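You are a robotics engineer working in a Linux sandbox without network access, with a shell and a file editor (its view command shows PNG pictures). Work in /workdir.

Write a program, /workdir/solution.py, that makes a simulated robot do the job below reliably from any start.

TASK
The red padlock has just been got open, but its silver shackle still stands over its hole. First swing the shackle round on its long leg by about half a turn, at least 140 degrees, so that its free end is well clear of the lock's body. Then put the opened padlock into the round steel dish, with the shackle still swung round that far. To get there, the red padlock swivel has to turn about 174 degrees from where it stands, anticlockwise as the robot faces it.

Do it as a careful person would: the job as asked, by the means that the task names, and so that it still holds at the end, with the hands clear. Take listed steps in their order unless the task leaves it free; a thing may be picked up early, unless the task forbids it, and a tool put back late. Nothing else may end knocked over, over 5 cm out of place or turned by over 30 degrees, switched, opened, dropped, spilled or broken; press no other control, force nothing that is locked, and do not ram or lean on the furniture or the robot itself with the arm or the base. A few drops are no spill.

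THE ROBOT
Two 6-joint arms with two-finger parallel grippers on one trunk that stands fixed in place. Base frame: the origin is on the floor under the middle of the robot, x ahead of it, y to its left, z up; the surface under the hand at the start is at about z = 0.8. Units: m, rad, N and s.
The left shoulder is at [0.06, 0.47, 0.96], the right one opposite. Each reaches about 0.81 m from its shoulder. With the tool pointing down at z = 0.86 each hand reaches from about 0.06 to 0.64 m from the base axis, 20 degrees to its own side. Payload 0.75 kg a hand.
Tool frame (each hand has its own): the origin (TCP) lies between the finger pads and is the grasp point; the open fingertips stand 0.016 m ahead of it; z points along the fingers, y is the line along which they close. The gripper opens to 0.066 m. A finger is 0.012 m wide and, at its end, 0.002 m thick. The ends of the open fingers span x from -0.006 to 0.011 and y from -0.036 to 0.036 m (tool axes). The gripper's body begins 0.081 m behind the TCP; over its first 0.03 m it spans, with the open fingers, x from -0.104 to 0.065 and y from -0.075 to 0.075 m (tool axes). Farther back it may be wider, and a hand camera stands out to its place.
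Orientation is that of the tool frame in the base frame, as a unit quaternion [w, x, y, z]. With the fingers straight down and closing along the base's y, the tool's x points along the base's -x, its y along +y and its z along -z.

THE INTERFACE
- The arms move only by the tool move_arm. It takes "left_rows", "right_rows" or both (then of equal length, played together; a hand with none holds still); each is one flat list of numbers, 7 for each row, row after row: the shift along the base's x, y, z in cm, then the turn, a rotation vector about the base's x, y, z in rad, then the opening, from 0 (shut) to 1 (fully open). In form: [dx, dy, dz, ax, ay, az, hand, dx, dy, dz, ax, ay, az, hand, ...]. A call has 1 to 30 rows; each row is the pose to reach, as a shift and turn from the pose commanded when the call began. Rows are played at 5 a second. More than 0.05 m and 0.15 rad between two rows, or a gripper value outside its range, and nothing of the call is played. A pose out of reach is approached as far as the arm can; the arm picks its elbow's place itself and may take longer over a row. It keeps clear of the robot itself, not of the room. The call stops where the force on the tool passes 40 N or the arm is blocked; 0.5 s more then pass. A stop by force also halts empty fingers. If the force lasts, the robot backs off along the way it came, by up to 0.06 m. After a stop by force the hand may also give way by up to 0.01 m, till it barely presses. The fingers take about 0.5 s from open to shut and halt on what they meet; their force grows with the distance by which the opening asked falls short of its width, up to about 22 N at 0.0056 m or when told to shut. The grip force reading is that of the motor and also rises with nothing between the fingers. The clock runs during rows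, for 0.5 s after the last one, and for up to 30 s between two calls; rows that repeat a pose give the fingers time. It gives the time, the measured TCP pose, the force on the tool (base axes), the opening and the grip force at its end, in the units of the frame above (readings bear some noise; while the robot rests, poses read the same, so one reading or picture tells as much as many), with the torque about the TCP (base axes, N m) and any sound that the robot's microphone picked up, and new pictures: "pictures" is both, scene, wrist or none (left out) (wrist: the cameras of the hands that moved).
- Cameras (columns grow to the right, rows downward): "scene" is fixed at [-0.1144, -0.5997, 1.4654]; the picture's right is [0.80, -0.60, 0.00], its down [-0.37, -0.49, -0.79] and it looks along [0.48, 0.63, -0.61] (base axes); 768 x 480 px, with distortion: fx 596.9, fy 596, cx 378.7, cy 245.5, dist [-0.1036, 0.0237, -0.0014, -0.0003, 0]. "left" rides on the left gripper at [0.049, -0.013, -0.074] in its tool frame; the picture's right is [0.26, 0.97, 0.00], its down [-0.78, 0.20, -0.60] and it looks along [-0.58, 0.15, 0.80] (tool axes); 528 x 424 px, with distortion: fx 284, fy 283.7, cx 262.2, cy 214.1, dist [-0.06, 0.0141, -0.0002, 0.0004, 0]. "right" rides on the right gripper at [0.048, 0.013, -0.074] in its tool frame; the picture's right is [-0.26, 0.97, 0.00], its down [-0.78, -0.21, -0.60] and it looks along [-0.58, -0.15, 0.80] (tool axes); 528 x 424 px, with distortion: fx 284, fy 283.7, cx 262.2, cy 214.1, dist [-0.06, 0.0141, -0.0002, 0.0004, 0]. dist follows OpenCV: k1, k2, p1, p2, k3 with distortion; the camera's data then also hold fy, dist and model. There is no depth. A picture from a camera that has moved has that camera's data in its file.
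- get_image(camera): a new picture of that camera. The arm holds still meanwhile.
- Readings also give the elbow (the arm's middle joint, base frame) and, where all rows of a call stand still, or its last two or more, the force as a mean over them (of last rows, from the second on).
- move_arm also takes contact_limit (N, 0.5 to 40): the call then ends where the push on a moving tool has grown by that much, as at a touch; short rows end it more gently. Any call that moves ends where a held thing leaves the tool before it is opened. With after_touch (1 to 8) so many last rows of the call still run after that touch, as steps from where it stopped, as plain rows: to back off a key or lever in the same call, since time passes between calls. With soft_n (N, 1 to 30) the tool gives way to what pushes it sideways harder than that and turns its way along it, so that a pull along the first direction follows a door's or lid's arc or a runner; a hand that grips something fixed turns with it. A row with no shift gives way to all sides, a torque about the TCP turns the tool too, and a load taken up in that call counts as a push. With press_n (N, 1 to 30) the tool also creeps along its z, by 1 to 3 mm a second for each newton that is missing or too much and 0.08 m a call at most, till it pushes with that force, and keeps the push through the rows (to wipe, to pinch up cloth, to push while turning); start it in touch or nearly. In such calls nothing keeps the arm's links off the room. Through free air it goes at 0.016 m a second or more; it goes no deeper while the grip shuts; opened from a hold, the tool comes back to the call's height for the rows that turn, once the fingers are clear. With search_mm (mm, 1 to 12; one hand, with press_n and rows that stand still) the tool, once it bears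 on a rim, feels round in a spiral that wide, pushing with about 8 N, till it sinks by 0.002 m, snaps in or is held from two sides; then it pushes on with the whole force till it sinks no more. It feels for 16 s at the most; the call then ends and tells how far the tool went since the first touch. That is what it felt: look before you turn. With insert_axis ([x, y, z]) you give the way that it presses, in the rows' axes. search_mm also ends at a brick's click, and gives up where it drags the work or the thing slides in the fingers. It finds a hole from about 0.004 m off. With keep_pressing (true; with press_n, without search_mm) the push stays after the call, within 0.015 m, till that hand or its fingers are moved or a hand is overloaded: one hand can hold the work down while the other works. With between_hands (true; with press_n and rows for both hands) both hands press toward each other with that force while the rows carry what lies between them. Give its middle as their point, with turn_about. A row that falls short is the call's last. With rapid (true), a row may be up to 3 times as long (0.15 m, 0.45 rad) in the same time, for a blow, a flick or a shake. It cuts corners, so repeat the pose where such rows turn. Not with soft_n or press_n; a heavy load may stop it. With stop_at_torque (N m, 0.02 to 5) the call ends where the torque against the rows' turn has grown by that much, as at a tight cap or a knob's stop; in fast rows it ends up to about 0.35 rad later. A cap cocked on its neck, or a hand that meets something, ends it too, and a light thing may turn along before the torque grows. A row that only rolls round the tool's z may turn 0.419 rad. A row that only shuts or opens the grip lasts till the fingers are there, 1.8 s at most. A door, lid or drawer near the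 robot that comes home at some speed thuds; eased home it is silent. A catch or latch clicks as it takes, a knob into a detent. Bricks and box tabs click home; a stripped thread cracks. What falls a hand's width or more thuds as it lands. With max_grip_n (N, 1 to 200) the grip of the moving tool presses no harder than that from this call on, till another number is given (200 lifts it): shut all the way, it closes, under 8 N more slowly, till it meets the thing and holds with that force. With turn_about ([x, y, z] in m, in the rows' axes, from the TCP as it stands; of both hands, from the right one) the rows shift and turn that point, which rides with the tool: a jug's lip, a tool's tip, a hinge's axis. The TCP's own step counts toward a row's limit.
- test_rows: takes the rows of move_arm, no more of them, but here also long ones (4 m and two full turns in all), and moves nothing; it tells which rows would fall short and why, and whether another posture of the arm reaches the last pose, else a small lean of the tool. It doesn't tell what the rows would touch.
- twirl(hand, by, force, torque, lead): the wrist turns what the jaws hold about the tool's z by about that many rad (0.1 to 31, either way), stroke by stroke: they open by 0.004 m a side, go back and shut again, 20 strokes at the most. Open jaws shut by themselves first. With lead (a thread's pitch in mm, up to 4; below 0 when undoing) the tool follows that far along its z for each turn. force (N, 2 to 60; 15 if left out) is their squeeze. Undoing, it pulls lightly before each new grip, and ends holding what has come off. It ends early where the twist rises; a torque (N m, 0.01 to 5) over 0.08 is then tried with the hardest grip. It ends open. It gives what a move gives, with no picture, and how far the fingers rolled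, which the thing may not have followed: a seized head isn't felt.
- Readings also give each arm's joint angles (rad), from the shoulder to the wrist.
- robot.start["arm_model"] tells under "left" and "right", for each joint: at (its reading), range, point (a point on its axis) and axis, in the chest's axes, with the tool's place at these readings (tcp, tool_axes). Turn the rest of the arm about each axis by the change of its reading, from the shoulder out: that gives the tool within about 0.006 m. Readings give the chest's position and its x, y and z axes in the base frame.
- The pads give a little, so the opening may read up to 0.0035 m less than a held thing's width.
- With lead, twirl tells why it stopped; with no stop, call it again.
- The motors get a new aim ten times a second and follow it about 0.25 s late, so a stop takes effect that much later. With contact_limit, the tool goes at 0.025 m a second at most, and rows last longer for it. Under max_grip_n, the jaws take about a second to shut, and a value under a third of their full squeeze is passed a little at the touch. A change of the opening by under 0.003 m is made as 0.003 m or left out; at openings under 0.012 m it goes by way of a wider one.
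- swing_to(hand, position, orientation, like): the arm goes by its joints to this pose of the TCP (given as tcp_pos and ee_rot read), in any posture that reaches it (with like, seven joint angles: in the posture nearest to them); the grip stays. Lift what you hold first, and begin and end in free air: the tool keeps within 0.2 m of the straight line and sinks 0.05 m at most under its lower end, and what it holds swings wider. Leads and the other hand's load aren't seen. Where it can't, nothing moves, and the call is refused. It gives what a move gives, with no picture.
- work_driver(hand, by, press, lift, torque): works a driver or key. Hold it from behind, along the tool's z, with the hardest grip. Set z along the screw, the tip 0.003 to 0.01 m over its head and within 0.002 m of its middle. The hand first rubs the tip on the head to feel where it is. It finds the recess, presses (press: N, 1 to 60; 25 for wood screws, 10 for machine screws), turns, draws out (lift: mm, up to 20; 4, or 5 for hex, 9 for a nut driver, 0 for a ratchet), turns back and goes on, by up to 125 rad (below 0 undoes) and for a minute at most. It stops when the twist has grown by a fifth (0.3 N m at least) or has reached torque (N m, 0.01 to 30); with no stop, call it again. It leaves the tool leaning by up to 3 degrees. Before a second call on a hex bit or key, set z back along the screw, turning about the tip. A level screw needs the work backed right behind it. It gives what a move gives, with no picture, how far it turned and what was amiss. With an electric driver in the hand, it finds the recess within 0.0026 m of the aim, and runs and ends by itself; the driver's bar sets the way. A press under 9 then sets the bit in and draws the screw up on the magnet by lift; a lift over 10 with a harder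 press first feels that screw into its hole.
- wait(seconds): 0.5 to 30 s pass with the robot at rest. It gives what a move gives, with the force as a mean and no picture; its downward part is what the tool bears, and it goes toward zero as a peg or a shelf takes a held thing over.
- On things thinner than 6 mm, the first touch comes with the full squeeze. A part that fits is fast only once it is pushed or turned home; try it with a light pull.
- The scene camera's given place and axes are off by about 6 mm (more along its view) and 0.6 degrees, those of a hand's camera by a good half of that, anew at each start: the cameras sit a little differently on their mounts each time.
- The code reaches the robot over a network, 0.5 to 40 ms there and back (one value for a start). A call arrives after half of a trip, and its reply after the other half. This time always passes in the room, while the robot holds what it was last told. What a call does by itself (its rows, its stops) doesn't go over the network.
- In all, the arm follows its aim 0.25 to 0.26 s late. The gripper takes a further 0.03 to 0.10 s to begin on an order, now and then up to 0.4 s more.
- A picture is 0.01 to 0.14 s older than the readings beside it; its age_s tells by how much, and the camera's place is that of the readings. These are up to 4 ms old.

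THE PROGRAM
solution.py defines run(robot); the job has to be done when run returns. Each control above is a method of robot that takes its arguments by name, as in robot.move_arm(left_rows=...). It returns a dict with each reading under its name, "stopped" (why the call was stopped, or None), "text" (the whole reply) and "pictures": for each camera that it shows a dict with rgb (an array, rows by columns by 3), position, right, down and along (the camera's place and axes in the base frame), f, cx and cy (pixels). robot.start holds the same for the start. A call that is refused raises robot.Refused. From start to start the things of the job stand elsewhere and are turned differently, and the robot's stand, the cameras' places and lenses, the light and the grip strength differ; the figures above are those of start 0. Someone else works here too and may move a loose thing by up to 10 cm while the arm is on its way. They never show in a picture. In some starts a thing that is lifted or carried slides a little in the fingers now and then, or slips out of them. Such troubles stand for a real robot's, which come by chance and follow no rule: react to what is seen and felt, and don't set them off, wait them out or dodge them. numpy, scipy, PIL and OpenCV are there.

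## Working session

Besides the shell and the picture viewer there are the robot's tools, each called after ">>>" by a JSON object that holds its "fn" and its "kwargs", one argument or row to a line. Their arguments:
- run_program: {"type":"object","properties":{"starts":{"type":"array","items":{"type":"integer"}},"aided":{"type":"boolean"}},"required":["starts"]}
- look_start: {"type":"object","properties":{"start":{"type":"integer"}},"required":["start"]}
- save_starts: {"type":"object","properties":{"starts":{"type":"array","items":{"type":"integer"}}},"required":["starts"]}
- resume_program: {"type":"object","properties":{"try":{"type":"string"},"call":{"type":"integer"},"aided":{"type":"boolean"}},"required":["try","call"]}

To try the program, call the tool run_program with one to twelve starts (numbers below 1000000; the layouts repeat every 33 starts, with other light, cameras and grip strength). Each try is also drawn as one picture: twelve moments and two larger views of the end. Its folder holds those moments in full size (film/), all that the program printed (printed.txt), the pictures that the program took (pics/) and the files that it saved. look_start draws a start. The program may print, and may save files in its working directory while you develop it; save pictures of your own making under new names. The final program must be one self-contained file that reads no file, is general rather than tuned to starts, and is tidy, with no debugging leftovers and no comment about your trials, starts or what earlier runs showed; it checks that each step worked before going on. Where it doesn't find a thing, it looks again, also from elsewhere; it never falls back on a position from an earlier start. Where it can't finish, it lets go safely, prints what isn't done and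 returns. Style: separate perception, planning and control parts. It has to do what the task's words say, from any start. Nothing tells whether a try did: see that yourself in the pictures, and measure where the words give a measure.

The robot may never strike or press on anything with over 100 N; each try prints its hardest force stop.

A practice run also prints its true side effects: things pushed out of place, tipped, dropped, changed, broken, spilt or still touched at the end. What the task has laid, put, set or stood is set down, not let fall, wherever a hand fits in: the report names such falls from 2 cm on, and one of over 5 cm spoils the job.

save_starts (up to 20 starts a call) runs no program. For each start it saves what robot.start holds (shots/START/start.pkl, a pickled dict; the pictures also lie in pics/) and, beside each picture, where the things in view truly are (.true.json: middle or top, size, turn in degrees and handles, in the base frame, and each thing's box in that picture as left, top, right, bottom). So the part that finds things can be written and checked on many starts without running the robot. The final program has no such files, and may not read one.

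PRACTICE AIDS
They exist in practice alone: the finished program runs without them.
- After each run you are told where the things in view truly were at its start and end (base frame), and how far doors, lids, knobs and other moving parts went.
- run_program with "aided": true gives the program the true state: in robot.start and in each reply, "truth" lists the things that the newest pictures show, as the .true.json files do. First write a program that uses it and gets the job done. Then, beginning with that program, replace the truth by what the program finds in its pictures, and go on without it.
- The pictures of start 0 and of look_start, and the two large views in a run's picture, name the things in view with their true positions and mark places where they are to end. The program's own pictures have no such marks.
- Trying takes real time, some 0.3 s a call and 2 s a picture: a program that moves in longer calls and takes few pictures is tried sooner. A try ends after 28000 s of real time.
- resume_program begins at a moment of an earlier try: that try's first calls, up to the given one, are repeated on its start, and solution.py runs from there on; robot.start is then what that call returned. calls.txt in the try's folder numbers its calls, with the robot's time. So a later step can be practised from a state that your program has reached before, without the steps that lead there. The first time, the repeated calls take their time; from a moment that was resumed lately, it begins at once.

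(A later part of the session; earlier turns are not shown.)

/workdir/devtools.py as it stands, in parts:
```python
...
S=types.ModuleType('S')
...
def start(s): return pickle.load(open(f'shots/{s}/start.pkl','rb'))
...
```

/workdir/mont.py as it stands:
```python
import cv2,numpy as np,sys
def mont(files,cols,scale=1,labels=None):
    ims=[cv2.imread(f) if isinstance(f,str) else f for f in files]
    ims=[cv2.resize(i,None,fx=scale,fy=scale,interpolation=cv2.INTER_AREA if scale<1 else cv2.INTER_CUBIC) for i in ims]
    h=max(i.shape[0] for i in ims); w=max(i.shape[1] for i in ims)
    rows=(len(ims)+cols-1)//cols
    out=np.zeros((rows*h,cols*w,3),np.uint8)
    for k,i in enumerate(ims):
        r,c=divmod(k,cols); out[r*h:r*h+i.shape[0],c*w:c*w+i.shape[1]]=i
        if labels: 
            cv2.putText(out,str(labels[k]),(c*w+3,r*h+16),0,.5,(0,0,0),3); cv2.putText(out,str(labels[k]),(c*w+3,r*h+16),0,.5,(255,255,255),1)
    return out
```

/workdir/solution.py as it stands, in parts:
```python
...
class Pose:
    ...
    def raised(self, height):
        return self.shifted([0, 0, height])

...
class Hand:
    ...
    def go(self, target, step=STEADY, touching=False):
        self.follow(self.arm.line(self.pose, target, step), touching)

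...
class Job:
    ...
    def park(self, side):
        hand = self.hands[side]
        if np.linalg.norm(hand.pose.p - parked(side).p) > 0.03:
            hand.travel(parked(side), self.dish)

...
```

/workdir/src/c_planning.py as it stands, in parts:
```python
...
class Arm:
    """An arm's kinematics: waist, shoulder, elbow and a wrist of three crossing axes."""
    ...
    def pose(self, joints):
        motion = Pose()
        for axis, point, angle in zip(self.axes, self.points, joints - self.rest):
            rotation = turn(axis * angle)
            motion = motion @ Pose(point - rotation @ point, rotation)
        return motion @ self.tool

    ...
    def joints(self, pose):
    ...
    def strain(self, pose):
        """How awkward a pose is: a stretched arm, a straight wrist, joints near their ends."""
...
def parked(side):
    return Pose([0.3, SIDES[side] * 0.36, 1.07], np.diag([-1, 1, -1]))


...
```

>>> {"fn": "run_program", "kwargs": {
  "starts": [0,26,27,28,29,30,31,32]
}}

```text
start 0: the program ran to its end; ended at 207 s after 127 calls; force stops 0; side effects: none; picture: runs/015_start0/film.png
truly, at the start (base frame, m): red padlock middle [0.389, 0.1, 0.808], turned -90.0 degrees; steel parts dish middle [0.284, -0.211, 0.821], turned -33.0 degrees; twenty-two millimetre spanner middle [0.488, -0.139, 0.804], turned -88.0 degrees; red padlock shackle middle [0.354, 0.101, 0.807], slid to 0.008 (shut 0.0, open 0.008); red padlock key middle [0.407, 0.1, 0.808], turned -90.0 degrees; small padlock shackle middle [0.646, -0.232, 0.844], slid to 0.0001 (shut 0.0, open 0.008); twenty-four millimetre spanner middle [0.496, -0.415, 0.805], turned 91.0 degrees; small padlock middle [0.646, -0.232, 0.816], turned 145.0 degrees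; blue padlock shackle middle [0.582, 0.129, 0.809], slid to 0.0001 (shut 0.0, open 0.009); seventeen millimetre spanner middle [0.721, -0.143, 0.803], turned -109.0 degrees; blue padlock middle [0.612, 0.142, 0.809], turned -65.0 degrees; big padlock shackle middle [0.663, -0.484, 0.852], slid to 0.0001 (shut 0.0, open 0.011)
truly, at the end (base frame, m): red padlock middle [0.28, -0.2, 0.822], turned 94.0 degrees; steel parts dish middle [0.284, -0.211, 0.821], turned -33.0 degrees; red padlock shackle middle [0.317, -0.222, 0.824], slid to 0.008 (shut 0.0, open 0.008); red padlock key middle [0.262, -0.201, 0.822], turned 94.0 degrees; twenty-four millimetre spanner middle [0.496, -0.415, 0.805], turned 91.0 degrees; vice jaw middle [0.57, 0.52, 0.87], slid to -0.0 (shut 0.0, open 0.08); twenty-two millimetre spanner middle [0.488, -0.139, 0.804], turned -88.0 degrees; large lock nut middle [0.52, -0.605, 0.813], turned -90.0 degrees; vice screw bar middle [0.57, 0.595, 0.846], turned to -0.0 degrees (shut 0.0, open 200.0); small padlock shackle middle [0.646, -0.232, 0.844], slid to 0.0001 (shut 0.0, open 0.008); big padlock shackle middle [0.663, -0.484, 0.852], slid to 0.0001 (shut 0.0, open 0.011); small padlock middle [0.646, -0.232, 0.816], turned 145.0 degrees
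truly, parts that move: red padlock shackle slides from 0 (shut) to 8 (open) mm: 8 at the start, 8 to 8 on the way, 8 at the end; small padlock shackle slides from 0 (shut) to 8 (open) mm: 0.1 at the start, 0.1 to 0.1 on the way, 0.1 at the end; blue padlock shackle slides from 0 (shut) to 9 (open) mm: 0.1 at the start, 0.1 to 0.1 on the way, 0.1 at the end; big padlock shackle slides from 0 (shut) to 11 (open) mm: 0.1 at the start, 0.1 to 0.1 on the way, 0.1 at the end; vice jaw slides from 0 (shut) to 80 (open) mm: -0 at the start, -0 to -0 on the way, -0 at the end; vice screw bar turns from 0 (shut) to 200 (open) degrees: -0 at the start, -0 to -0 on the way, -0 at the end
Looking again, as the lock slipped out of the fingers.
Done: the opened padlock lies in the dish.

start 26: the program ran to its end; ended at 121 s after 76 calls; force stops 0; side effects: none; picture: runs/015_start26/film.png
truly, at the start (base frame, m): red padlock middle [0.439, 0.05, 0.808], turned -90.0 degrees; steel parts dish middle [0.318, -0.136, 0.821], turned 67.0 degrees; red padlock shackle middle [0.404, 0.051, 0.807], slid to 0.008 (shut 0.0, open 0.008); red padlock key middle [0.457, 0.05, 0.808], turned -90.0 degrees; twenty-two millimetre spanner middle [0.538, -0.189, 0.804], turned -88.0 degrees; blue padlock shackle middle [0.632, 0.079, 0.809], slid to 0.0001 (shut 0.0, open 0.009); blue padlock middle [0.662, 0.092, 0.809], turned -65.0 degrees; small padlock shackle middle [0.696, -0.282, 0.844], slid to 0.0001 (shut 0.0, open 0.008); blue padlock key middle [0.681, 0.1, 0.809], turned -65.0 degrees; small padlock middle [0.696, -0.282, 0.816], turned 145.0 degrees
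truly, at the end (base frame, m): red padlock middle [0.313, -0.119, 0.822], turned 91.0 degrees; steel parts dish middle [0.318, -0.134, 0.821], turned 67.0 degrees; red padlock shackle middle [0.349, -0.143, 0.821], slid to 0.008 (shut 0.0, open 0.008); red padlock key middle [0.295, -0.119, 0.822], turned 91.0 degrees; twenty-four millimetre spanner middle [0.546, -0.465, 0.805], turned 91.0 degrees; twenty-two millimetre spanner middle [0.538, -0.189, 0.804], turned -88.0 degrees; vice jaw middle [0.62, 0.47, 0.87], slid to -0.0 (shut 0.0, open 0.08); vice screw bar middle [0.62, 0.545, 0.846], turned to -0.0 degrees (shut 0.0, open 200.0)
truly, parts that move: red padlock shackle slides from 0 (shut) to 8 (open) mm: 8 at the start, 8 to 8 on the way, 8 at the end; blue padlock shackle slides from 0 (shut) to 9 (open) mm: 0.1 at the start, 0.1 to 0.1 on the way, 0.1 at the end; small padlock shackle slides from 0 (shut) to 8 (open) mm: 0.1 at the start, 0.1 to 0.1 on the way, 0.1 at the end; vice jaw slides from 0 (shut) to 80 (open) mm: -0 at the start, -0 to -0 on the way, -0 at the end; vice screw bar turns from 0 (shut) to 200 (open) degrees: -0 at the start, -0 to -0 on the way, -0 at the end
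Done: the opened padlock lies in the dish.

start 27: the program ran to its end; ended at 389 s after 312 calls; force stops 6, the hardest at 58 N; side effects: none; picture: runs/015_start27/film.png
truly, at the start (base frame, m): red padlock middle [0.389, 0.0, 0.808], turned -90.0 degrees; steel parts dish middle [0.345, -0.317, 0.821], turned 105.0 degrees; red padlock shackle middle [0.354, 0.001, 0.807], slid to 0.008 (shut 0.0, open 0.008); red padlock key middle [0.407, 0.0, 0.808], turned -90.0 degrees; blue padlock shackle middle [0.582, 0.029, 0.809], slid to 0.0001 (shut 0.0, open 0.009); blue padlock middle [0.612, 0.042, 0.809], turned -65.0 degrees; twenty-two millimetre spanner middle [0.488, -0.239, 0.804], turned -88.0 degrees; blue padlock key middle [0.631, 0.05, 0.809], turned -65.0 degrees; twenty-four millimetre spanner middle [0.496, -0.515, 0.805], turned 91.0 degrees; small padlock shackle middle [0.646, -0.332, 0.844], slid to 0.0001 (shut 0.0, open 0.008); small padlock middle [0.646, -0.332, 0.816], turned 145.0 degrees
truly, at the end (base frame, m): red padlock middle [0.377, -0.008, 0.808], turned -42.0 degrees; steel parts dish middle [0.345, -0.317, 0.821], turned 105.0 degrees; twenty-two millimetre spanner middle [0.488, -0.239, 0.804], turned -88.0 degrees; twenty-four millimetre spanner middle [0.496, -0.515, 0.805], turned 91.0 degrees; small padlock shackle middle [0.646, -0.332, 0.844], slid to 0.0001 (shut 0.0, open 0.008); red padlock shackle middle [0.352, -0.034, 0.805], slid to 0.008 (shut 0.0, open 0.008); small padlock middle [0.646, -0.332, 0.816], turned 145.0 degrees
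truly, parts that move: red padlock shackle slides from 0 (shut) to 8 (open) mm: 8 at the start, 8 to 8 on the way, 8 at the end; blue padlock shackle slides from 0 (shut) to 9 (open) mm: 0.1 at the start, 0.1 to 0.1 on the way, 0.1 at the end; small padlock shackle slides from 0 (shut) to 8 (open) mm: 0.1 at the start, 0.1 to 0.1 on the way, 0.1 at the end; vice jaw slides from 0 (shut) to 80 (open) mm: -0 at the start, -0 to -0 on the way, -0 at the end; vice screw bar turns from 0 (shut) to 200 (open) degrees: -0 at the start, -0 to -0 on the way, -0 at the end; hasp turns from 0 (shut) to 175 (open) degrees: 0 at the start, 0 to 0 on the way, 0 at the end; green padlock shackle slides from 0 (shut) to 8 (open) mm: 0.1 at the start, 0.1 to 0.1 on the way, 0.1 at the end
Looking again, as the left arm was stopped: stopped in row 14 (left hand): the arm was blocked; the commanded pose is now the measured one.
Looking again, as the pushing hand doesn't see the lock's end.
Looking again, as the left arm was stopped: stopped in row 12 (left hand): the force on the tool passed its limit at 40 N (the readings are from after the stop); the commanded pose is now the measured one.
Looking again, as the left arm was stopped: stopped in row 9 (left hand): the force on the tool passed its limit at 55 N (the readings are from after the stop); the commanded pose is now the measured one.
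Looking again, as the left arm was stopped: stopped in row 3 (left hand): the force on the tool passed its limit at 48 N (the readings are from after the stop); the commanded pose is now the measured one.
Looking again, as the left arm was stopped: stopped in row 15 (left hand): the force on the tool passed its limit at 40 N (the readings are from after the stop); the commanded pose is now the measured one.
Looking again, as the left arm was stopped: stopped in row 14 (left hand): the force on the tool passed its limit at 41 N (the readings are from after the stop); the commanded pose is now the measured one.
Looking again, as the left arm was stopped: stopped in row 3 (left hand): the force on the tool passed its limit at 58 N (the readings are from after the stop); the commanded pose is now the measured one.
Looking again, as the pushing hand doesn't see the lock's end.
Looking again, as the pushing hand doesn't see the lock's end.
Looking again, as the pushing hand doesn't see the lock's end.
Looking again, as the pushing hand doesn't see the lock's end.
Looking again, as the pushing hand doesn't see the lock's end.
Looking again, as the pushing hand doesn't see the lock's end.
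Not done: the shackle is not swung round and the lock is not in the dish.

start 28: the program ran to its end; ended at 206 s after 147 calls; force stops 0; side effects: none; picture: runs/015_start28/film.png
truly, at the start (base frame, m): red padlock middle [0.489, 0.05, 0.808], turned -90.0 degrees; steel parts dish middle [0.412, -0.206, 0.821], turned -50.0 degrees; red padlock shackle middle [0.454, 0.051, 0.807], slid to 0.008 (shut 0.0, open 0.008); red padlock key middle [0.507, 0.05, 0.808], turned -90.0 degrees; twenty-two millimetre spanner middle [0.588, -0.189, 0.804], turned -88.0 degrees; blue padlock shackle middle [0.682, 0.079, 0.809], slid to 0.0001 (shut 0.0, open 0.009); blue padlock middle [0.712, 0.092, 0.809], turned -65.0 degrees
truly, at the end (base frame, m): red padlock middle [0.421, -0.209, 0.822], turned -42.0 degrees; steel parts dish middle [0.412, -0.206, 0.821], turned -50.0 degrees; red padlock shackle middle [0.379, -0.219, 0.821], slid to 0.008 (shut 0.0, open 0.008); red padlock key middle [0.433, -0.196, 0.822], turned -42.0 degrees; twenty-four millimetre spanner middle [0.596, -0.465, 0.805], turned 91.0 degrees; twenty-two millimetre spanner middle [0.588, -0.189, 0.804], turned -88.0 degrees; vice jaw middle [0.67, 0.47, 0.87], slid to -0.0 (shut 0.0, open 0.08)
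truly, parts that move: red padlock shackle slides from 0 (shut) to 8 (open) mm: 8 at the start, 8 to 8 on the way, 8 at the end; blue padlock shackle slides from 0 (shut) to 9 (open) mm: 0.1 at the start, 0.1 to 0.1 on the way, 0.1 at the end; small padlock shackle slides from 0 (shut) to 8 (open) mm: 0.1 at the start, 0.1 to 0.1 on the way, 0.1 at the end; vice jaw slides from 0 (shut) to 80 (open) mm: -0 at the start, -0 to -0 on the way, -0 at the end
Looking again, as the lock slipped out of the fingers.
Looking again, as the lock slipped out of the fingers.
Looking again, as the lock slipped out of the fingers.
Done: the opened padlock lies in the dish.

start 29: the program ran to its end; ended at 123 s after 75 calls; force stops 1, the hardest at 54 N; side effects: none; picture: runs/015_start29/film.png
truly, at the start (base frame, m): red padlock middle [0.439, 0.0, 0.808], turned -90.0 degrees; steel parts dish middle [0.31, -0.33, 0.821], turned 94.0 degrees; red padlock shackle middle [0.404, 0.001, 0.807], slid to 0.008 (shut 0.0, open 0.008); red padlock key middle [0.457, 0.0, 0.808], turned -90.0 degrees; blue padlock shackle middle [0.632, 0.029, 0.809], slid to 0.0001 (shut 0.0, open 0.009); blue padlock middle [0.662, 0.042, 0.809], turned -65.0 degrees; twenty-two millimetre spanner middle [0.538, -0.239, 0.804], turned -88.0 degrees; blue padlock key middle [0.681, 0.05, 0.809], turned -65.0 degrees
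truly, at the end (base frame, m): red padlock middle [0.311, -0.316, 0.822], turned 68.0 degrees; steel parts dish middle [0.31, -0.33, 0.821], turned 94.0 degrees; red padlock shackle middle [0.334, -0.352, 0.821], slid to 0.008 (shut 0.0, open 0.008); red padlock key middle [0.294, -0.309, 0.822], turned 68.0 degrees; twenty-two millimetre spanner middle [0.538, -0.239, 0.804], turned -88.0 degrees; vice jaw middle [0.62, 0.42, 0.87], slid to -0.0 (shut 0.0, open 0.08); twenty-four millimetre spanner middle [0.546, -0.515, 0.805], turned 91.0 degrees; vice screw bar middle [0.62, 0.495, 0.846], turned to -0.0 degrees (shut 0.0, open 200.0)
truly, parts that move: red padlock shackle slides from 0 (shut) to 8 (open) mm: 8 at the start, 8 to 8 on the way, 8 at the end; blue padlock shackle slides from 0 (shut) to 9 (open) mm: 0.1 at the start, 0.1 to 0.1 on the way, 0.1 at the end; small padlock shackle slides from 0 (shut) to 8 (open) mm: 0.1 at the start, 0.1 to 0.1 on the way, 0.1 at the end; vice jaw slides from 0 (shut) to 80 (open) mm: -0 at the start, -0 to -0 on the way, -0 at the end; vice screw bar turns from 0 (shut) to 200 (open) degrees: -0 at the start, -0 to -0 on the way, -0 at the end
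Done: the opened padlock lies in the dish.

start 30: the program ran to its end; ended at 120 s after 74 calls; force stops 0; side effects: none; picture: runs/015_start30/film.png
truly, at the start (base frame, m): red padlock middle [0.439, 0.05, 0.808], turned -90.0 degrees; steel parts dish middle [0.361, -0.259, 0.821], turned 37.0 degrees; red padlock shackle middle [0.404, 0.051, 0.807], slid to 0.008 (shut 0.0, open 0.008); red padlock key middle [0.457, 0.05, 0.808], turned -90.0 degrees; twenty-two millimetre spanner middle [0.538, -0.189, 0.804], turned -88.0 degrees
truly, at the end (base frame, m): red padlock middle [0.367, -0.243, 0.822], turned 70.0 degrees; steel parts dish middle [0.361, -0.259, 0.821], turned 37.0 degrees; red padlock shackle middle [0.391, -0.279, 0.821], slid to 0.008 (shut 0.0, open 0.008); red padlock key middle [0.35, -0.237, 0.822], turned 70.0 degrees; twenty-four millimetre spanner middle [0.546, -0.465, 0.805], turned 91.0 degrees; twenty-two millimetre spanner middle [0.538, -0.189, 0.804], turned -88.0 degrees; vice jaw middle [0.62, 0.47, 0.87], slid to -0.0 (shut 0.0, open 0.08); vice screw bar middle [0.62, 0.545, 0.846], turned to -0.0 degrees (shut 0.0, open 200.0)
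truly, parts that move: red padlock shackle slides from 0 (shut) to 8 (open) mm: 8 at the start, 8 to 8 on the way, 8 at the end; blue padlock shackle slides from 0 (shut) to 9 (open) mm: 0.1 at the start, 0.1 to 0.1 on the way, 0.1 at the end; small padlock shackle slides from 0 (shut) to 8 (open) mm: 0.1 at the start, 0.1 to 0.1 on the way, 0.1 at the end; vice jaw slides from 0 (shut) to 80 (open) mm: -0 at the start, -0 to -0 on the way, -0 at the end; vice screw bar turns from 0 (shut) to 200 (open) degrees: -0 at the start, -0 to -0 on the way, -0 at the end
Done: the opened padlock lies in the dish.

start 31: the program ran to its end; ended at 83 s after 51 calls; force stops 0; side effects: none; picture: runs/015_start31/film.png
truly, at the start (base frame, m): red padlock middle [0.439, 0.0, 0.808], turned -90.0 degrees; steel parts dish middle [0.382, -0.144, 0.821], turned -111.0 degrees; red padlock shackle middle [0.404, 0.001, 0.807], slid to 0.008 (shut 0.0, open 0.008); red padlock key middle [0.457, 0.0, 0.808], turned -90.0 degrees; twenty-two millimetre spanner middle [0.538, -0.239, 0.804], turned -88.0 degrees; blue padlock shackle middle [0.632, 0.029, 0.809], slid to 0.0001 (shut 0.0, open 0.009); blue padlock middle [0.662, 0.042, 0.809], turned -65.0 degrees; blue padlock key middle [0.681, 0.05, 0.809], turned -65.0 degrees
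truly, at the end (base frame, m): red padlock middle [0.393, -0.146, 0.822], turned -41.0 degrees; steel parts dish middle [0.382, -0.144, 0.821], turned -111.0 degrees; red padlock shackle middle [0.351, -0.156, 0.821], slid to 0.008 (shut 0.0, open 0.008); red padlock key middle [0.405, -0.133, 0.822], turned -41.0 degrees; twenty-two millimetre spanner middle [0.538, -0.239, 0.804], turned -88.0 degrees; vice jaw middle [0.62, 0.42, 0.87], slid to -0.0 (shut 0.0, open 0.08); twenty-four millimetre spanner middle [0.546, -0.515, 0.805], turned 91.0 degrees; vice screw bar middle [0.62, 0.495, 0.846], turned to -0.0 degrees (shut 0.0, open 200.0)
truly, parts that move: red padlock shackle slides from 0 (shut) to 8 (open) mm: 8 at the start, 8 to 8 on the way, 8 at the end; blue padlock shackle slides from 0 (shut) to 9 (open) mm: 0.1 at the start, 0.1 to 0.1 on the way, 0.1 at the end; vice jaw slides from 0 (shut) to 80 (open) mm: -0 at the start, -0 to -0 on the way, -0 at the end; vice screw bar turns from 0 (shut) to 200 (open) degrees: -0 at the start, -0 to -0 on the way, -0 at the end; small padlock shackle slides from 0 (shut) to 8 (open) mm: 0.1 at the start, 0.1 to 0.1 on the way, 0.1 at the end
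Done: the opened padlock lies in the dish.

start 32: the program ran to its end; ended at 121 s after 75 calls; force stops 0; side effects: none; picture: runs/015_start32/film.png
truly, at the start (base frame, m): red padlock middle [0.439, 0.05, 0.808], turned -91.0 degrees; steel parts dish middle [0.386, -0.233, 0.821], turned -128.0 degrees; red padlock shackle middle [0.404, 0.051, 0.807], slid to 0.008 (shut 0.0, open 0.008); red padlock key middle [0.457, 0.05, 0.808], turned -91.0 degrees; twenty-two millimetre spanner middle [0.538, -0.189, 0.804], turned -88.0 degrees; blue padlock shackle middle [0.632, 0.079, 0.809], slid to 0.0001 (shut 0.0, open 0.009); blue padlock middle [0.662, 0.092, 0.809], turned -65.0 degrees; blue padlock key middle [0.681, 0.1, 0.809], turned -65.0 degrees; twenty-four millimetre spanner middle [0.546, -0.465, 0.805], turned 91.0 degrees; small padlock shackle middle [0.696, -0.282, 0.844], slid to 0.0001 (shut 0.0, open 0.008); small padlock middle [0.696, -0.282, 0.816], turned 145.0 degrees
truly, at the end (base frame, m): red padlock middle [0.387, -0.217, 0.822], turned 67.0 degrees; steel parts dish middle [0.386, -0.233, 0.821], turned -128.0 degrees; red padlock shackle middle [0.41, -0.255, 0.821], slid to 0.008 (shut 0.0, open 0.008); red padlock key middle [0.37, -0.21, 0.822], turned 67.0 degrees; twenty-four millimetre spanner middle [0.546, -0.465, 0.805], turned 91.0 degrees; twenty-two millimetre spanner middle [0.538, -0.189, 0.804], turned -88.0 degrees; vice jaw middle [0.62, 0.47, 0.87], slid to -0.0 (shut 0.0, open 0.08)
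truly, parts that move: red padlock shackle slides from 0 (shut) to 8 (open) mm: 8 at the start, 8 to 8 on the way, 8 at the end; blue padlock shackle slides from 0 (shut) to 9 (open) mm: 0.1 at the start, 0.1 to 0.1 on the way, 0.1 at the end; small padlock shackle slides from 0 (shut) to 8 (open) mm: 0.1 at the start, 0.1 to 0.1 on the way, 0.1 at the end; vice jaw slides from 0 (shut) to 80 (open) mm: -0 at the start, -0 to -0 on the way, -0 at the end; big padlock shackle slides from 0 (shut) to 11 (open) mm: 0.1 at the start, 0.1 to 0.1 on the way, 0.1 at the end
Done: the opened padlock lies in the dish.
```

```bash
cd /workdir && head -70 runs/015_start27/trace.txt | cut -c1-230
```

```text
   [0] find_dish: [ 0.3458 -0.3176  0.814 ] (1.8s)
   [1] red_places: [array([0.3892, 0.0002, 0.8075])] (0.0s)
   [2] plan_look: cost 0.9 right None p[376.6 -12.4 926. ] x[-0.7  -0.7  -0.17] z[ 0.12  0.12 -0.98] (0.0s)
6 park/travel left n14 p[ 460.  151. 1081.] err[ 159.6 -209.4   10.9][-0.3  0.   0.2] F[-12.  10. -11.] gap 0.0659 stopped in row 14 (left hand): the arm was blocked; the commanded pose is now the measured one
Looking again, as the left arm was stopped: stopped in row 14 (left hand): the arm was blocked; the commanded pose is now the measured one.
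   [2] find_dish: [ 0.3486 -0.317   0.814 ] (1.8s)
   [3] red_places: [array([0.3893, 0.0002, 0.8075])] (0.0s)
   [4] plan_look: cost 0.9 right None p[376.7 -12.5 926. ] x[-0.7  -0.7  -0.17] z[ 0.12  0.12 -0.98] (0.1s)
9 park/travel left n13 p[ 460.  150. 1081.] err[ 159.6 -209.5   10.6][-0.3  0.   0.2] F[-10.   7.  -8.] gap 0.0659 
13 find_lock/travel right n12 p[376. -11. 923.] err[-0.8  1.3 -3.1][-0.2 -0.2  0.1] F[-13. -20.  -2.] gap 0.0659 
   [4] find_lying_lock: p[393.   12.1 809.7] x[-1.    0.07 -0.03] z[-0.03  0.02  1.  ] phi -14 b 0.89 w 1.05 (0.4s)
   grasp cost 3.3 right 0.064 p[-0.4  0.  10.2] x[ 0.97  0.   -0.26] z[-0.26  0.   -0.97]
15 park/travel left n13 p[ 467.  146. 1060.] err[ 166.7 -214.    -9.9][0.7 1.7 0.3] F[-3.  2. -8.] gap 0.0659 
17 pick/travel right n10 p[368.  14. 907.] err[ 0.8 -1.1  0.5][0.4 0.4 0. ] F[-12. -27.  -3.] gap 0.0659 
   [5] follow_lying_lock: p[390.1  11.5 810.8] x[-1.    0.07 -0.03] z[-0.03 -0.03  1.  ] phi 4 b 0.79 w 0.84 (0.1s)
19 advance/pick right n3 p[378.  10. 862.] err[ 0.3 -0.7 -2. ][ 0.1  0.4 -0.3] F[2. 6. 6.] gap 0.0659 
   [6] follow_lying_lock: p[388.   10.8 809.2] x[-0.99  0.06 -0.09] z[-0.1  -0.04  0.99] phi 8 b 0.67 w 0.79 (0.1s)
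20 advance/pick right n2 p[380.  10. 840.] err[ 0.4  0.  -0.4][-0.3  0.1 -0.1] F[12. 23. -2.] gap 0.0659 
   [7] follow_lying_lock: p[386.4  11.2 810.7] x[-1.    0.05 -0.06] z[-0.06 -0.05  1.  ] phi 14 b 0.67 w 0.81 (0.1s)
21 pick/settle right n2 p[378.   8. 836.] err[-2.3 -1.8 -4.2][-0.5  0.   0.6] F[12. 24. -3.] gap 0.0659 
22 pick/settle right n1 p[379.  10. 841.] err[-0.7  0.4  0.8][ 0.1 -0.1 -0.2] F[-2. -2. -9.] gap 0.0659 
23 advance/pick right n3 p[387.  12. 824.] err[0.5 1.5 4.8][ 0.4 -0.2  0.3] F[-12. -19.   3.] gap 0.0659 
   [8] follow_lying_lock: p[386.1  10.5 810.5] x[-1.    0.07  0.01] z[ 0.   -0.04  1.  ] phi 5 b 0.60 w 0.79 (0.1s)
25 advance/pick right n3 p[386.  12. 821.] err[-0.2  1.5  4.3][ 0.6 -0.4  0.2] F[-13. -21.   1.] gap 0.0659 
   [9] follow_lying_lock: p[386.6   9.9 809.9] x[-1.    0.07  0.01] z[ 0.   -0.04  1.  ] phi 2 b 0.57 w 0.87 (0.1s)
28 pick/lift right n3 p[388.  10. 837.] err[ 0.1 -0.8 -3.4][-0.2  0.1 -0.1] F[  2.   2. -10.] gap 0.037 
   [10] find_held_lock: p[ 3.5 -0.2 10.4] x[ 0.98 -0.   -0.22] z[-0.22 -0.   -0.98] phi 4 b 0.46 w 0.82 (0.4s)
   [11] plan_station: cost 0.9 None None p[370.2  -7.9 857.7] x[0.   0.89 0.46] z[-0.    0.46 -0.89] (0.1s)
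34 swing/travel right n15 p[368. -11. 851.] err[-1.8 -2.7 -6.7][-1.   0.1  0.1] F[15. 19. -6.] gap 0.037 
   [11] find_held_lock: p[ 2.7 -0.2 10.8] x[ 0.96  0.   -0.26] z[-0.26  0.02 -0.96] phi 0 b 0.73 w 0.80 (0.5s)
35 line_up/travel left n20 p[ 466.  148. 1069.] err[109.6  55.6 137.3][39.5 37.9 83.4] F[ 0. -1. -0.] gap 0.0 
36 swing/line_up left n31 p[ 463.  143. 1065.] err[107.8  80.7 159.7][40.  37.1 81.9] F[-6.  6. -7.] gap 0.0 
   [12] find_end_face: None (0.2s)
Looking again, as the pushing hand doesn't see the lock's end.
37 park/travel left n14 p[ 461.  144. 1064.] err[ 161.4 -216.5   -5.5][ 0.6  1.8 -2.2] F[ 1.  0. -6.] gap 0.0 
   [13] plan_relay: cost 0.9 None None p[369.8  -0.1 818.6] x[-0.68 -0.68 -0.26] z[ 0.17  0.2  -0.96] (0.4s)
44 lay_aside/travel right n27 p[368.   0. 844.] err[-1.5  0.5  0.2][-0.   0.2  0.3] F[4. 5. 5.] gap 0.037 
45 lay_down/settle right n1 p[368.  -1. 841.] err[-1.7 -1.  -2.6][-0.2  0.   0.3] F[ 0. -0.  3.] gap 0.037 
46 lay_down/settle right n1 p[372.   0. 847.] err[2.1 0.3 3.5][-0.   0.  -0.2] F[ -8. -13.   1.] gap 0.037 
47 lay_down/settle right n1 p[371.  -1. 843.] err[ 1.1 -1.  -0.7][-0.   0.  -0.2] F[2. 2. 3.] gap 0.037 
48 lay_aside/lay_down right n2 p[370.  -0. 830.] err[ 0.1 -0.2 -0.3][-0.  -0.1  0.2] F[4. 5. 4.] gap 0.037 
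49 lay_aside/lay_down right n3 p[370.   1. 821.] err[-0.   1.1  7.3][ 0.4 -0.3  0.2] F[ 1.  3. 13.] gap 0.037 
53 lay_aside/lay_down right n8 p[360. -12. 879.] err[ 0.9 -0.1  2.9][ 0.8 -0.4 -0. ] F[12. 17. -4.] gap 0.05 
   [13] follow_lying_lock: p[373.7   2.5 809.4] x[-0.7  -0.71 -0.11] z[-0.06 -0.09  0.99] phi 10 b 0.71 w 1.01 (0.1s)
   [14] find_dish: [ 0.3486 -0.3168  0.814 ] (1.5s)
   [15] red_places: [array([ 0.3754, -0.0093,  0.8075])] (0.0s)
   [16] plan_look: cost 0.3 right None p[362.7 -21.9 926. ] x[-0.7  -0.7  -0.17] z[ 0.12  0.12 -0.98] (0.0s)
58 park/travel left n14 p[ 309.  302. 1020.] err[  8.8 -57.8 -49.5][ 2.9  8.9 -0.9] F[ 1.  0. -9.] gap 0.0 
61 find_lock/travel right n4 p[359. -20. 927.] err[-3.3  2.   0.6][0.4 0.3 0.4] F[-12. -17.  -4.] gap 0.064 
   [16] find_lying_lock: p[376.6   1.7 809.7] x[-0.7  -0.71 -0.07] z[-0.06 -0.05  1.  ] phi 10 b 0.76 w 1.05 (0.2s)
   grasp cost 0.9 right 0.064 p[-0.4  0.  10.2] x[ 0.97  0.   -0.26] z[-0.26  0.   -0.97]
65 park/travel left n5 p[ 489.  241. 1051.] err[ 188.6 -118.9  -19.3][ -3.2  12.4 -76. ] F[ 21. -12.   5.] gap 0.0 stopped in row 12 (left hand): the force on the tool passed its limit at 40 N (the readings are from after the stop
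Looking again, as the left arm was stopped: stopped in row 12 (left hand): the force on the tool passed its limit at 40 N (the readings are from after the stop); the commanded pose is now the measured one.
   [17] find_dish: [ 0.3486 -0.3168  0.814 ] (1.5s)
   [18] red_places: [array([ 0.375 , -0.0087,  0.8075])] (0.0s)
   [19] plan_look: cost 0.0 right None p[362.4 -21.3 926. ] x[-0.7  -0.7  -0.17] z[ 0.12  0.12 -0.98] (0.0s)
68 park/travel left n12 p[472. 251. 815.] err[ 171.5 -108.8 -255. ][ -1.8   3.6 -75.1] F[-9.  4.  3.] gap 0.0 stopped in row 9 (left hand): the force on the tool passed its limit at 55 N (the readings are from after the stop); the
Looking again, as the left arm was stopped: stopped in row 9 (left hand): the force on the tool passed its limit at 55 N (the readings are from after the stop); the commanded pose is now the measured one.
70 let_go left n10 p[462. 254. 818.] err[-13.7   3.3 -76.6][-4.5 -8.4 -0.3] F[-13.   5.   2.] gap 0.0023 stopped in row 3 (left hand): the force on the tool passed its limit at 48 N (the readings are from after the stop); the comm
Looking again, as the left arm was stopped: stopped in row 3 (left hand): the force on the tool passed its limit at 48 N (the readings are from after the stop); the commanded pose is now the measured one.
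75 let_go left n10 p[525. 233. 825.] err[ 65.4 -23.5 -75.5][-24.5 -49.3   2.8] F[-9.  6.  8.] gap 0.0 stopped in row 15 (left hand): the force on the tool passed its limit at 40 N (the readings are from after the stop); the comman
Looking again, as the left arm was stopped: stopped in row 15 (left hand): the force on the tool passed its limit at 40 N (the readings are from after the stop); the commanded pose is now the measured one.
79 let_go left n9 p[277. 276. 816.] err[-203.5   21.9  -58.5][-26.1  57.2  68.1] F[0. 0. 4.] gap 0.0 stopped in row 14 (left hand): the force on the tool passed its limit at 41 N (the readings are from after the stop); the command
Looking again, as the left arm was stopped: stopped in row 14 (left hand): the force on the tool passed its limit at 41 N (the readings are from after the stop); the commanded pose is now the measured one.
82 let_go left n11 p[256. 282. 818.] err[ -9.7   1.5 -76.7][-2.2 -0.5 -7.3] F[  9. -10.  -7.] gap 0.0 
   [19] find_dish: [ 0.3486 -0.3168  0.814 ] (1.5s)
   [20] red_places: [array([ 0.375 , -0.0085,  0.8075])] (0.0s)
   [21] plan_look: cost 0.0 right None p[362.4 -21.2 926. ] x[-0.7  -0.7  -0.17] z[ 0.12  0.12 -0.98] (0.0s)
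85 park/travel left n11 p[242. 272. 815.] err[ -58.3  -87.8 -254.7][ -6.2 -11.5  11.5] F[-2.  5.  7.] gap 0.0004 stopped in row 3 (left hand): the force on the tool passed its limit at 58 N (the readings are from after the stop); 
Looking again, as the left arm was stopped: stopped in row 3 (left hand): the force on the tool passed its limit at 58 N (the readings are from after the stop); the commanded pose is now the measured one.
```

View /workdir/runs/015_start27/film.png

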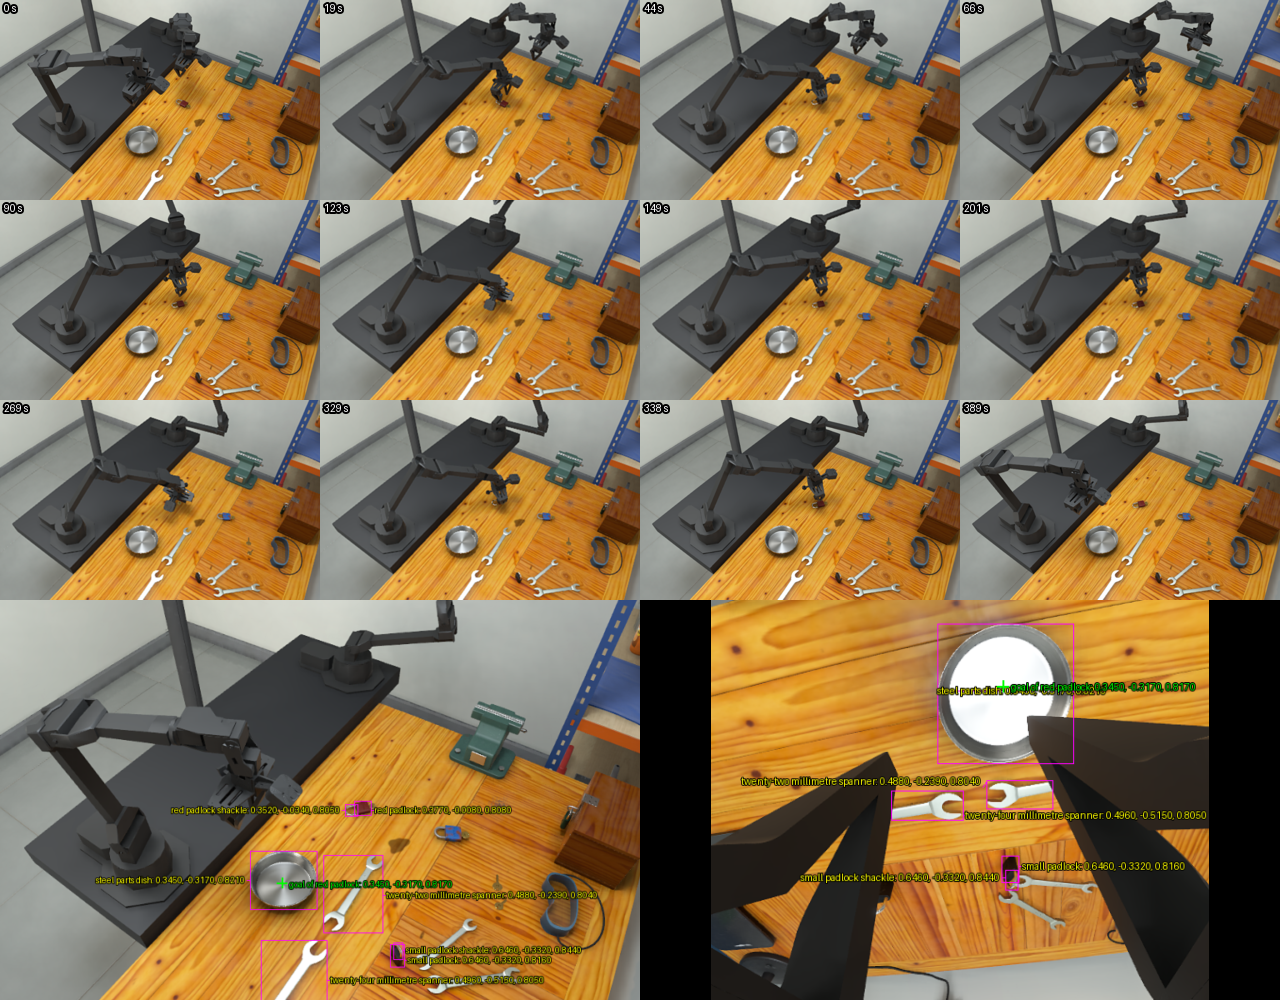

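```bash
cd /workdir && cat > t17.py <<'EOF'
from devtools import *
np.set_printoptions(precision=4,suppress=True,linewidth=200)
for s in range(33):
    d=start(s); o=f'{s:2d}'
    for h in S.SIDES:
        a=S.Arm(d,h); q=np.array(d[h+'_joint angles'])[a.used]; T=a.pose(q); q2=a.joints(T)
        P=S.parked(h); N=a.pose(a.joints(P))
        o+=f' | {h} q{q.round(2)} dq {np.abs(q-q2).max():.3f} park err {np.linalg.norm(N.p-P.p):.4f} st {a.strain(P):.1f}'
    print(o)
d=start(27); m=d['arm_model']['left']
for k in m: print(k,np.array(m[k]))
print(d['left_tcp_pos'],d['left_elbow'],d['left_joint angles'])
EOF
python t17.py; head -20 runs/015_start27/calls.txt | cut -c1-300
```

```text
 0 | left q[1.05 0.29 1.12 0.   1.74 1.05] dq 0.000 park err 0.0000 st 0.0 | right q[0.73 0.21 1.4  0.   1.54 0.73] dq 0.000 park err 0.0000 st 0.0
 1 | left q[0.59 0.16 1.47 0.   1.52 0.59] dq 0.000 park err 0.0000 st 0.0 | right q[0.92 0.39 1.14 0.   1.63 0.92] dq 0.000 park err 0.0000 st 0.0
 2 | left q[0.88 0.18 1.36 0.   1.61 0.88] dq 0.000 park err 0.0000 st 0.0 | right q[0.92 0.38 1.16 0.   1.62 0.92] dq 0.000 park err 0.0000 st 0.0
 3 | left q[0.93 0.43 1.09 0.   1.65 0.93] dq 0.000 park err 0.0001 st 0.0 | right q[0.87 0.11 1.36 0.   1.69 0.87] dq 0.000 park err 0.0000 st 0.0
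 4 | left q[0.95 0.5  0.96 0.   1.69 0.95] dq 0.000 park err 0.0000 st 0.0 | right q[0.86 0.06 1.22 0.   1.87 0.86] dq 0.000 park err 0.0000 st 0.0
 5 | left q[0.89 0.23 1.38 0.   1.55 0.89] dq 0.000 park err 0.0000 st 0.0 | right q[1.05 0.28 1.13 0.   1.75 1.05] dq 0.000 park err 0.0000 st 0.0
 6 | left q[0.86 0.05 1.27 0.   1.83 0.86] dq 0.000 park err 0.0000 st 0.0 | right q[1.05 0.29 1.08 0.   1.78 1.05] dq 0.000 park err 0.0000 st 0.0
 7 | left q[0.94 0.48 1.   0.   1.68 0.94] dq 0.000 park err 0.0000 st 0.0 | right q[0.88 0.17 1.2  0.   1.78 0.88] dq 0.000 park err 0.0000 st 0.0
 8 | left q[0.95 0.5  0.97 0.   1.69 0.94] dq 0.000 park err 0.0000 st 0.0 | right q[0.88 0.16 1.34 0.   1.66 0.88] dq 0.000 park err 0.0000 st 0.0
 9 | left q[0.92 0.37 1.17 0.   1.61 0.92] dq 0.000 park err 0.0000 st 0.0 | right q[0.53 0.1  1.45 0.   1.61 0.53] dq 0.000 park err 0.0000 st 0.0
10 | left q[1.09 0.52 0.8  0.   1.83 1.09] dq 0.000 park err 0.0000 st 0.0 | right q[0.86 0.   1.43 0.   1.72 0.86] dq 0.000 park err 0.0000 st 0.0
11 | left q[ 1.06  0.38  0.92 -0.    1.85  1.06] dq 0.000 park err 0.0001 st 0.0 | right q[0.72 0.16 1.48 0.   1.52 0.71] dq 0.000 park err 0.0000 st 0.0
12 | left q[ 0.88  0.14  1.4  -0.    1.62  0.88] dq 0.000 park err 0.0000 st 0.0 | right q[ 0.93  0.4   1.12 -0.    1.63  0.93] dq 0.000 park err 0.0000 st 0.0
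13 | left q[0.9  0.26 1.34 0.   1.56 0.9 ] dq 0.000 park err 0.0000 st 0.0 | right q[1.05 0.25 1.18 0.   1.72 1.05] dq 0.000 park err 0.0000 st 0.0
14 | left q[0.88 0.17 1.38 0.   1.61 0.88] dq 0.000 park err 0.0000 st 0.0 | right q[0.72 0.18 1.45 0.   1.53 0.72] dq 0.000 park err 0.0000 st 0.0
15 | left q[0.93 0.42 1.1  0.   1.64 0.93] dq 0.000 park err 0.0000 st 0.0 | right q[0.72 0.18 1.45 0.   1.52 0.72] dq 0.000 park err 0.0000 st 0.0
16 | left q[1.09 0.53 0.74 0.   1.88 1.08] dq 0.000 park err 0.0001 st 0.0 | right q[0.86 0.01 1.25 0.   1.89 0.86] dq 0.000 park err 0.0000 st 0.0
17 | left q[0.96 0.54 0.9  0.   1.72 0.95] dq 0.000 park err 0.0000 st 0.0 | right q[ 0.44  0.18  1.44 -0.    1.53  0.43] dq 0.000 park err 0.0000 st 0.0
18 | left q[1.04 0.22 1.23 0.   1.7  1.04] dq 0.000 park err 0.0001 st 0.0 | right q[ 0.88  0.16  1.48 -0.    1.52  0.88] dq 0.000 park err 0.0000 st 0.0
19 | left q[0.9  0.27 1.31 0.   1.57 0.9 ] dq 0.000 park err 0.0000 st 0.0 | right q[0.87 0.08 1.29 0.   1.78 0.87] dq 0.000 park err 0.0000 st 0.0
20 | left q[1.07 0.43 0.92 0.   1.81 1.07] dq 0.000 park err 0.0000 st 0.0 | right q[0.7  0.1  1.55 0.   1.5  0.7 ] dq 0.000 park err 0.0000 st 0.0
21 | left q[1.05 0.25 1.26 0.   1.65 1.05] dq 0.000 park err 0.0001 st 0.0 | right q[0.87 0.06 1.37 0.   1.72 0.86] dq 0.000 park err 0.0000 st 0.0
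22 | left q[1.06 0.38 0.94 0.   1.84 1.06] dq 0.000 park err 0.0000 st 0.0 | right q[0.7  0.08 1.4  0.   1.67 0.69] dq 0.000 park err 0.0000 st 0.0
23 | left q[0.9  0.24 1.36 0.   1.55 0.89] dq 0.000 park err 0.0000 st 0.0 | right q[0.88 0.13 1.32 0.   1.7  0.87] dq 0.000 park err 0.0000 st 0.0
24 | left q[1.1  0.65 0.52 0.   1.98 1.09] dq 0.000 park err 0.0000 st 0.0 | right q[0.51 0.16 1.47 0.   1.52 0.51] dq 0.000 park err 0.0000 st 0.0
25 | left q[1.05 0.27 1.13 0.   1.75 1.05] dq 0.000 park err 0.0000 st 0.0 | right q[0.72 0.18 1.45 0.   1.53 0.72] dq 0.000 park err 0.0000 st 0.0
26 | left q[0.89 0.21 1.33 0.   1.61 0.89] dq 0.000 park err 0.0000 st 0.0 | right q[0.9  0.28 1.31 0.   1.57 0.9 ] dq 0.000 park err 0.0000 st 0.0
27 | left q[1.   0.97 0.18 0.   2.05 1.  ] dq 0.037 park err 0.0000 st 0.0 | right q[ 0.54 -0.1   1.54 -0.    1.7   0.54] dq 0.000 park err 0.0000 st 0.0
28 | left q[0.92 0.38 1.15 0.   1.62 0.92] dq 0.000 park err 0.0000 st 0.0 | right q[0.89 0.23 1.28 0.   1.64 0.89] dq 0.000 park err 0.0000 st 0.0
29 | left q[0.98 0.66 0.7  0.   1.8  0.97] dq 0.000 park err 0.0001 st 0.0 | right q[ 0.86 -0.06  1.4   0.    1.8   0.85] dq 0.000 park err 0.0000 st 0.0
30 | left q[1.05 0.31 1.04 0.   1.8  1.05] dq 0.000 park err 0.0001 st 0.0 | right q[0.87 0.08 1.41 0.   1.66 0.87] dq 0.000 park err 0.0000 st 0.0
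31 | left q[0.93 0.44 1.07 0.   1.65 0.93] dq 0.000 park err 0.0000 st 0.0 | right q[0.89 0.19 1.34 0.   1.62 0.88] dq 0.000 park err 0.0000 st 0.0
32 | left q[0.92 0.38 1.16 0.   1.62 0.92] dq 0.000 park err 0.0000 st 0.0 | right q[0.7  0.09 1.4  0.   1.66 0.7 ] dq 0.000 park err 0.0000 st 0.0
at [ 0.9975  0.9709  0.      0.1785 -0.0007  2.0462  0.9961]
range [[-3.0543  3.0543]
 [-1.8151  1.2217]
 [ 0.      0.    ]
 [ 0.0349  3.1067]
 [-3.0543  3.0543]
 [-1.8326  2.1991]
 [-3.0543  3.0543]]
point [[ 0.06    0.47   -0.048 ]
 [ 0.06    0.47    0.    ]
 [ 0.06    0.47    0.    ]
 [ 0.2126  0.2338  0.1202]
 [ 0.3116  0.0804  0.2021]
 [ 0.3611  0.0038  0.243 ]
 [ 0.3581  0.0086  0.1384]]
axis [[ 0.      0.     -1.    ]
 [ 0.8401  0.5425  0.    ]
 [ 0.      0.      0.    ]
 [ 0.8401  0.5425  0.    ]
 [-0.495   0.7665 -0.4091]
 [ 0.8399  0.5428  0.0007]
 [ 0.0287 -0.0456  0.9985]]
slides [False False False False False False False]
tcp [0.3554 0.0129 0.0435]
tool_axes [[-0.9996 -0.0005  0.0279]
 [ 0.0008  0.999   0.0456]
 [-0.0279  0.0456 -0.9986]]
[0.3552, 0.013, 1.0035] [0.2128, 0.234, 1.08] [0.997, 0.97, 0.0, 0.178, 0.0, 2.046, 0.997]
1 0.3 s get_image
2 2.1 s get_image
3 6.1 s move_arm
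4 6.1 s get_image
5 8.0 s get_image
6 8.8 s move_arm
7 10.1 s move_arm
8 13.1 s move_arm
9 13.1 s get_image
10 14.9 s move_arm
11 17.2 s move_arm
12 17.2 s get_image
13 18.7 s move_arm
14 18.7 s get_image
15 19.9 s move_arm
16 19.9 s get_image
17 21.2 s move_arm
18 22.1 s move_arm
19 23.4 s move_arm
20 23.4 s get_image
```

```bash
cd /workdir && cp solution.py dev_015.py && cat src/[a-e]_*.py > solution.py && cat >> solution.py <<'EOF'

def run(robot):
    job = Job(robot); h = job.hands['left']
    real = robot.move_arm
    class R:
        Refused = robot.Refused
        def move_arm(self, **k):
            r = real(**k); print('REPLY', r['stopped'], '|', r['text'][:420].replace('\n', ' / '), r['left_joint angles'], sorted(r)); return r
    h.robot = R()
    for i in range(2):
        try: job.park('left')
        except Setback as e: print(e)
    P = parked('left'); like = np.zeros(7); like[h.arm.used] = h.arm.joints(P)
    x, y, z, w = Rotation.from_matrix(P.R).as_quat()
    r = robot.swing_to(hand='left', position=P.p.tolist(), orientation=[w, x, y, z], like=like.tolist())
    print(like.round(3), r['text'][:900])
    h.readings.update(r); h.aim = h.arm.joints(P)
    h.go(P.raised(-0.05)); print(h.pose.p)
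EOF
grep -n "stopped" runs/015_start29/trace.txt | cut -c1-260; grep -n -B12 -A6 "stopped" runs/015_start29/trace.txt | cut -c1-200
```

```text
(no output)
```

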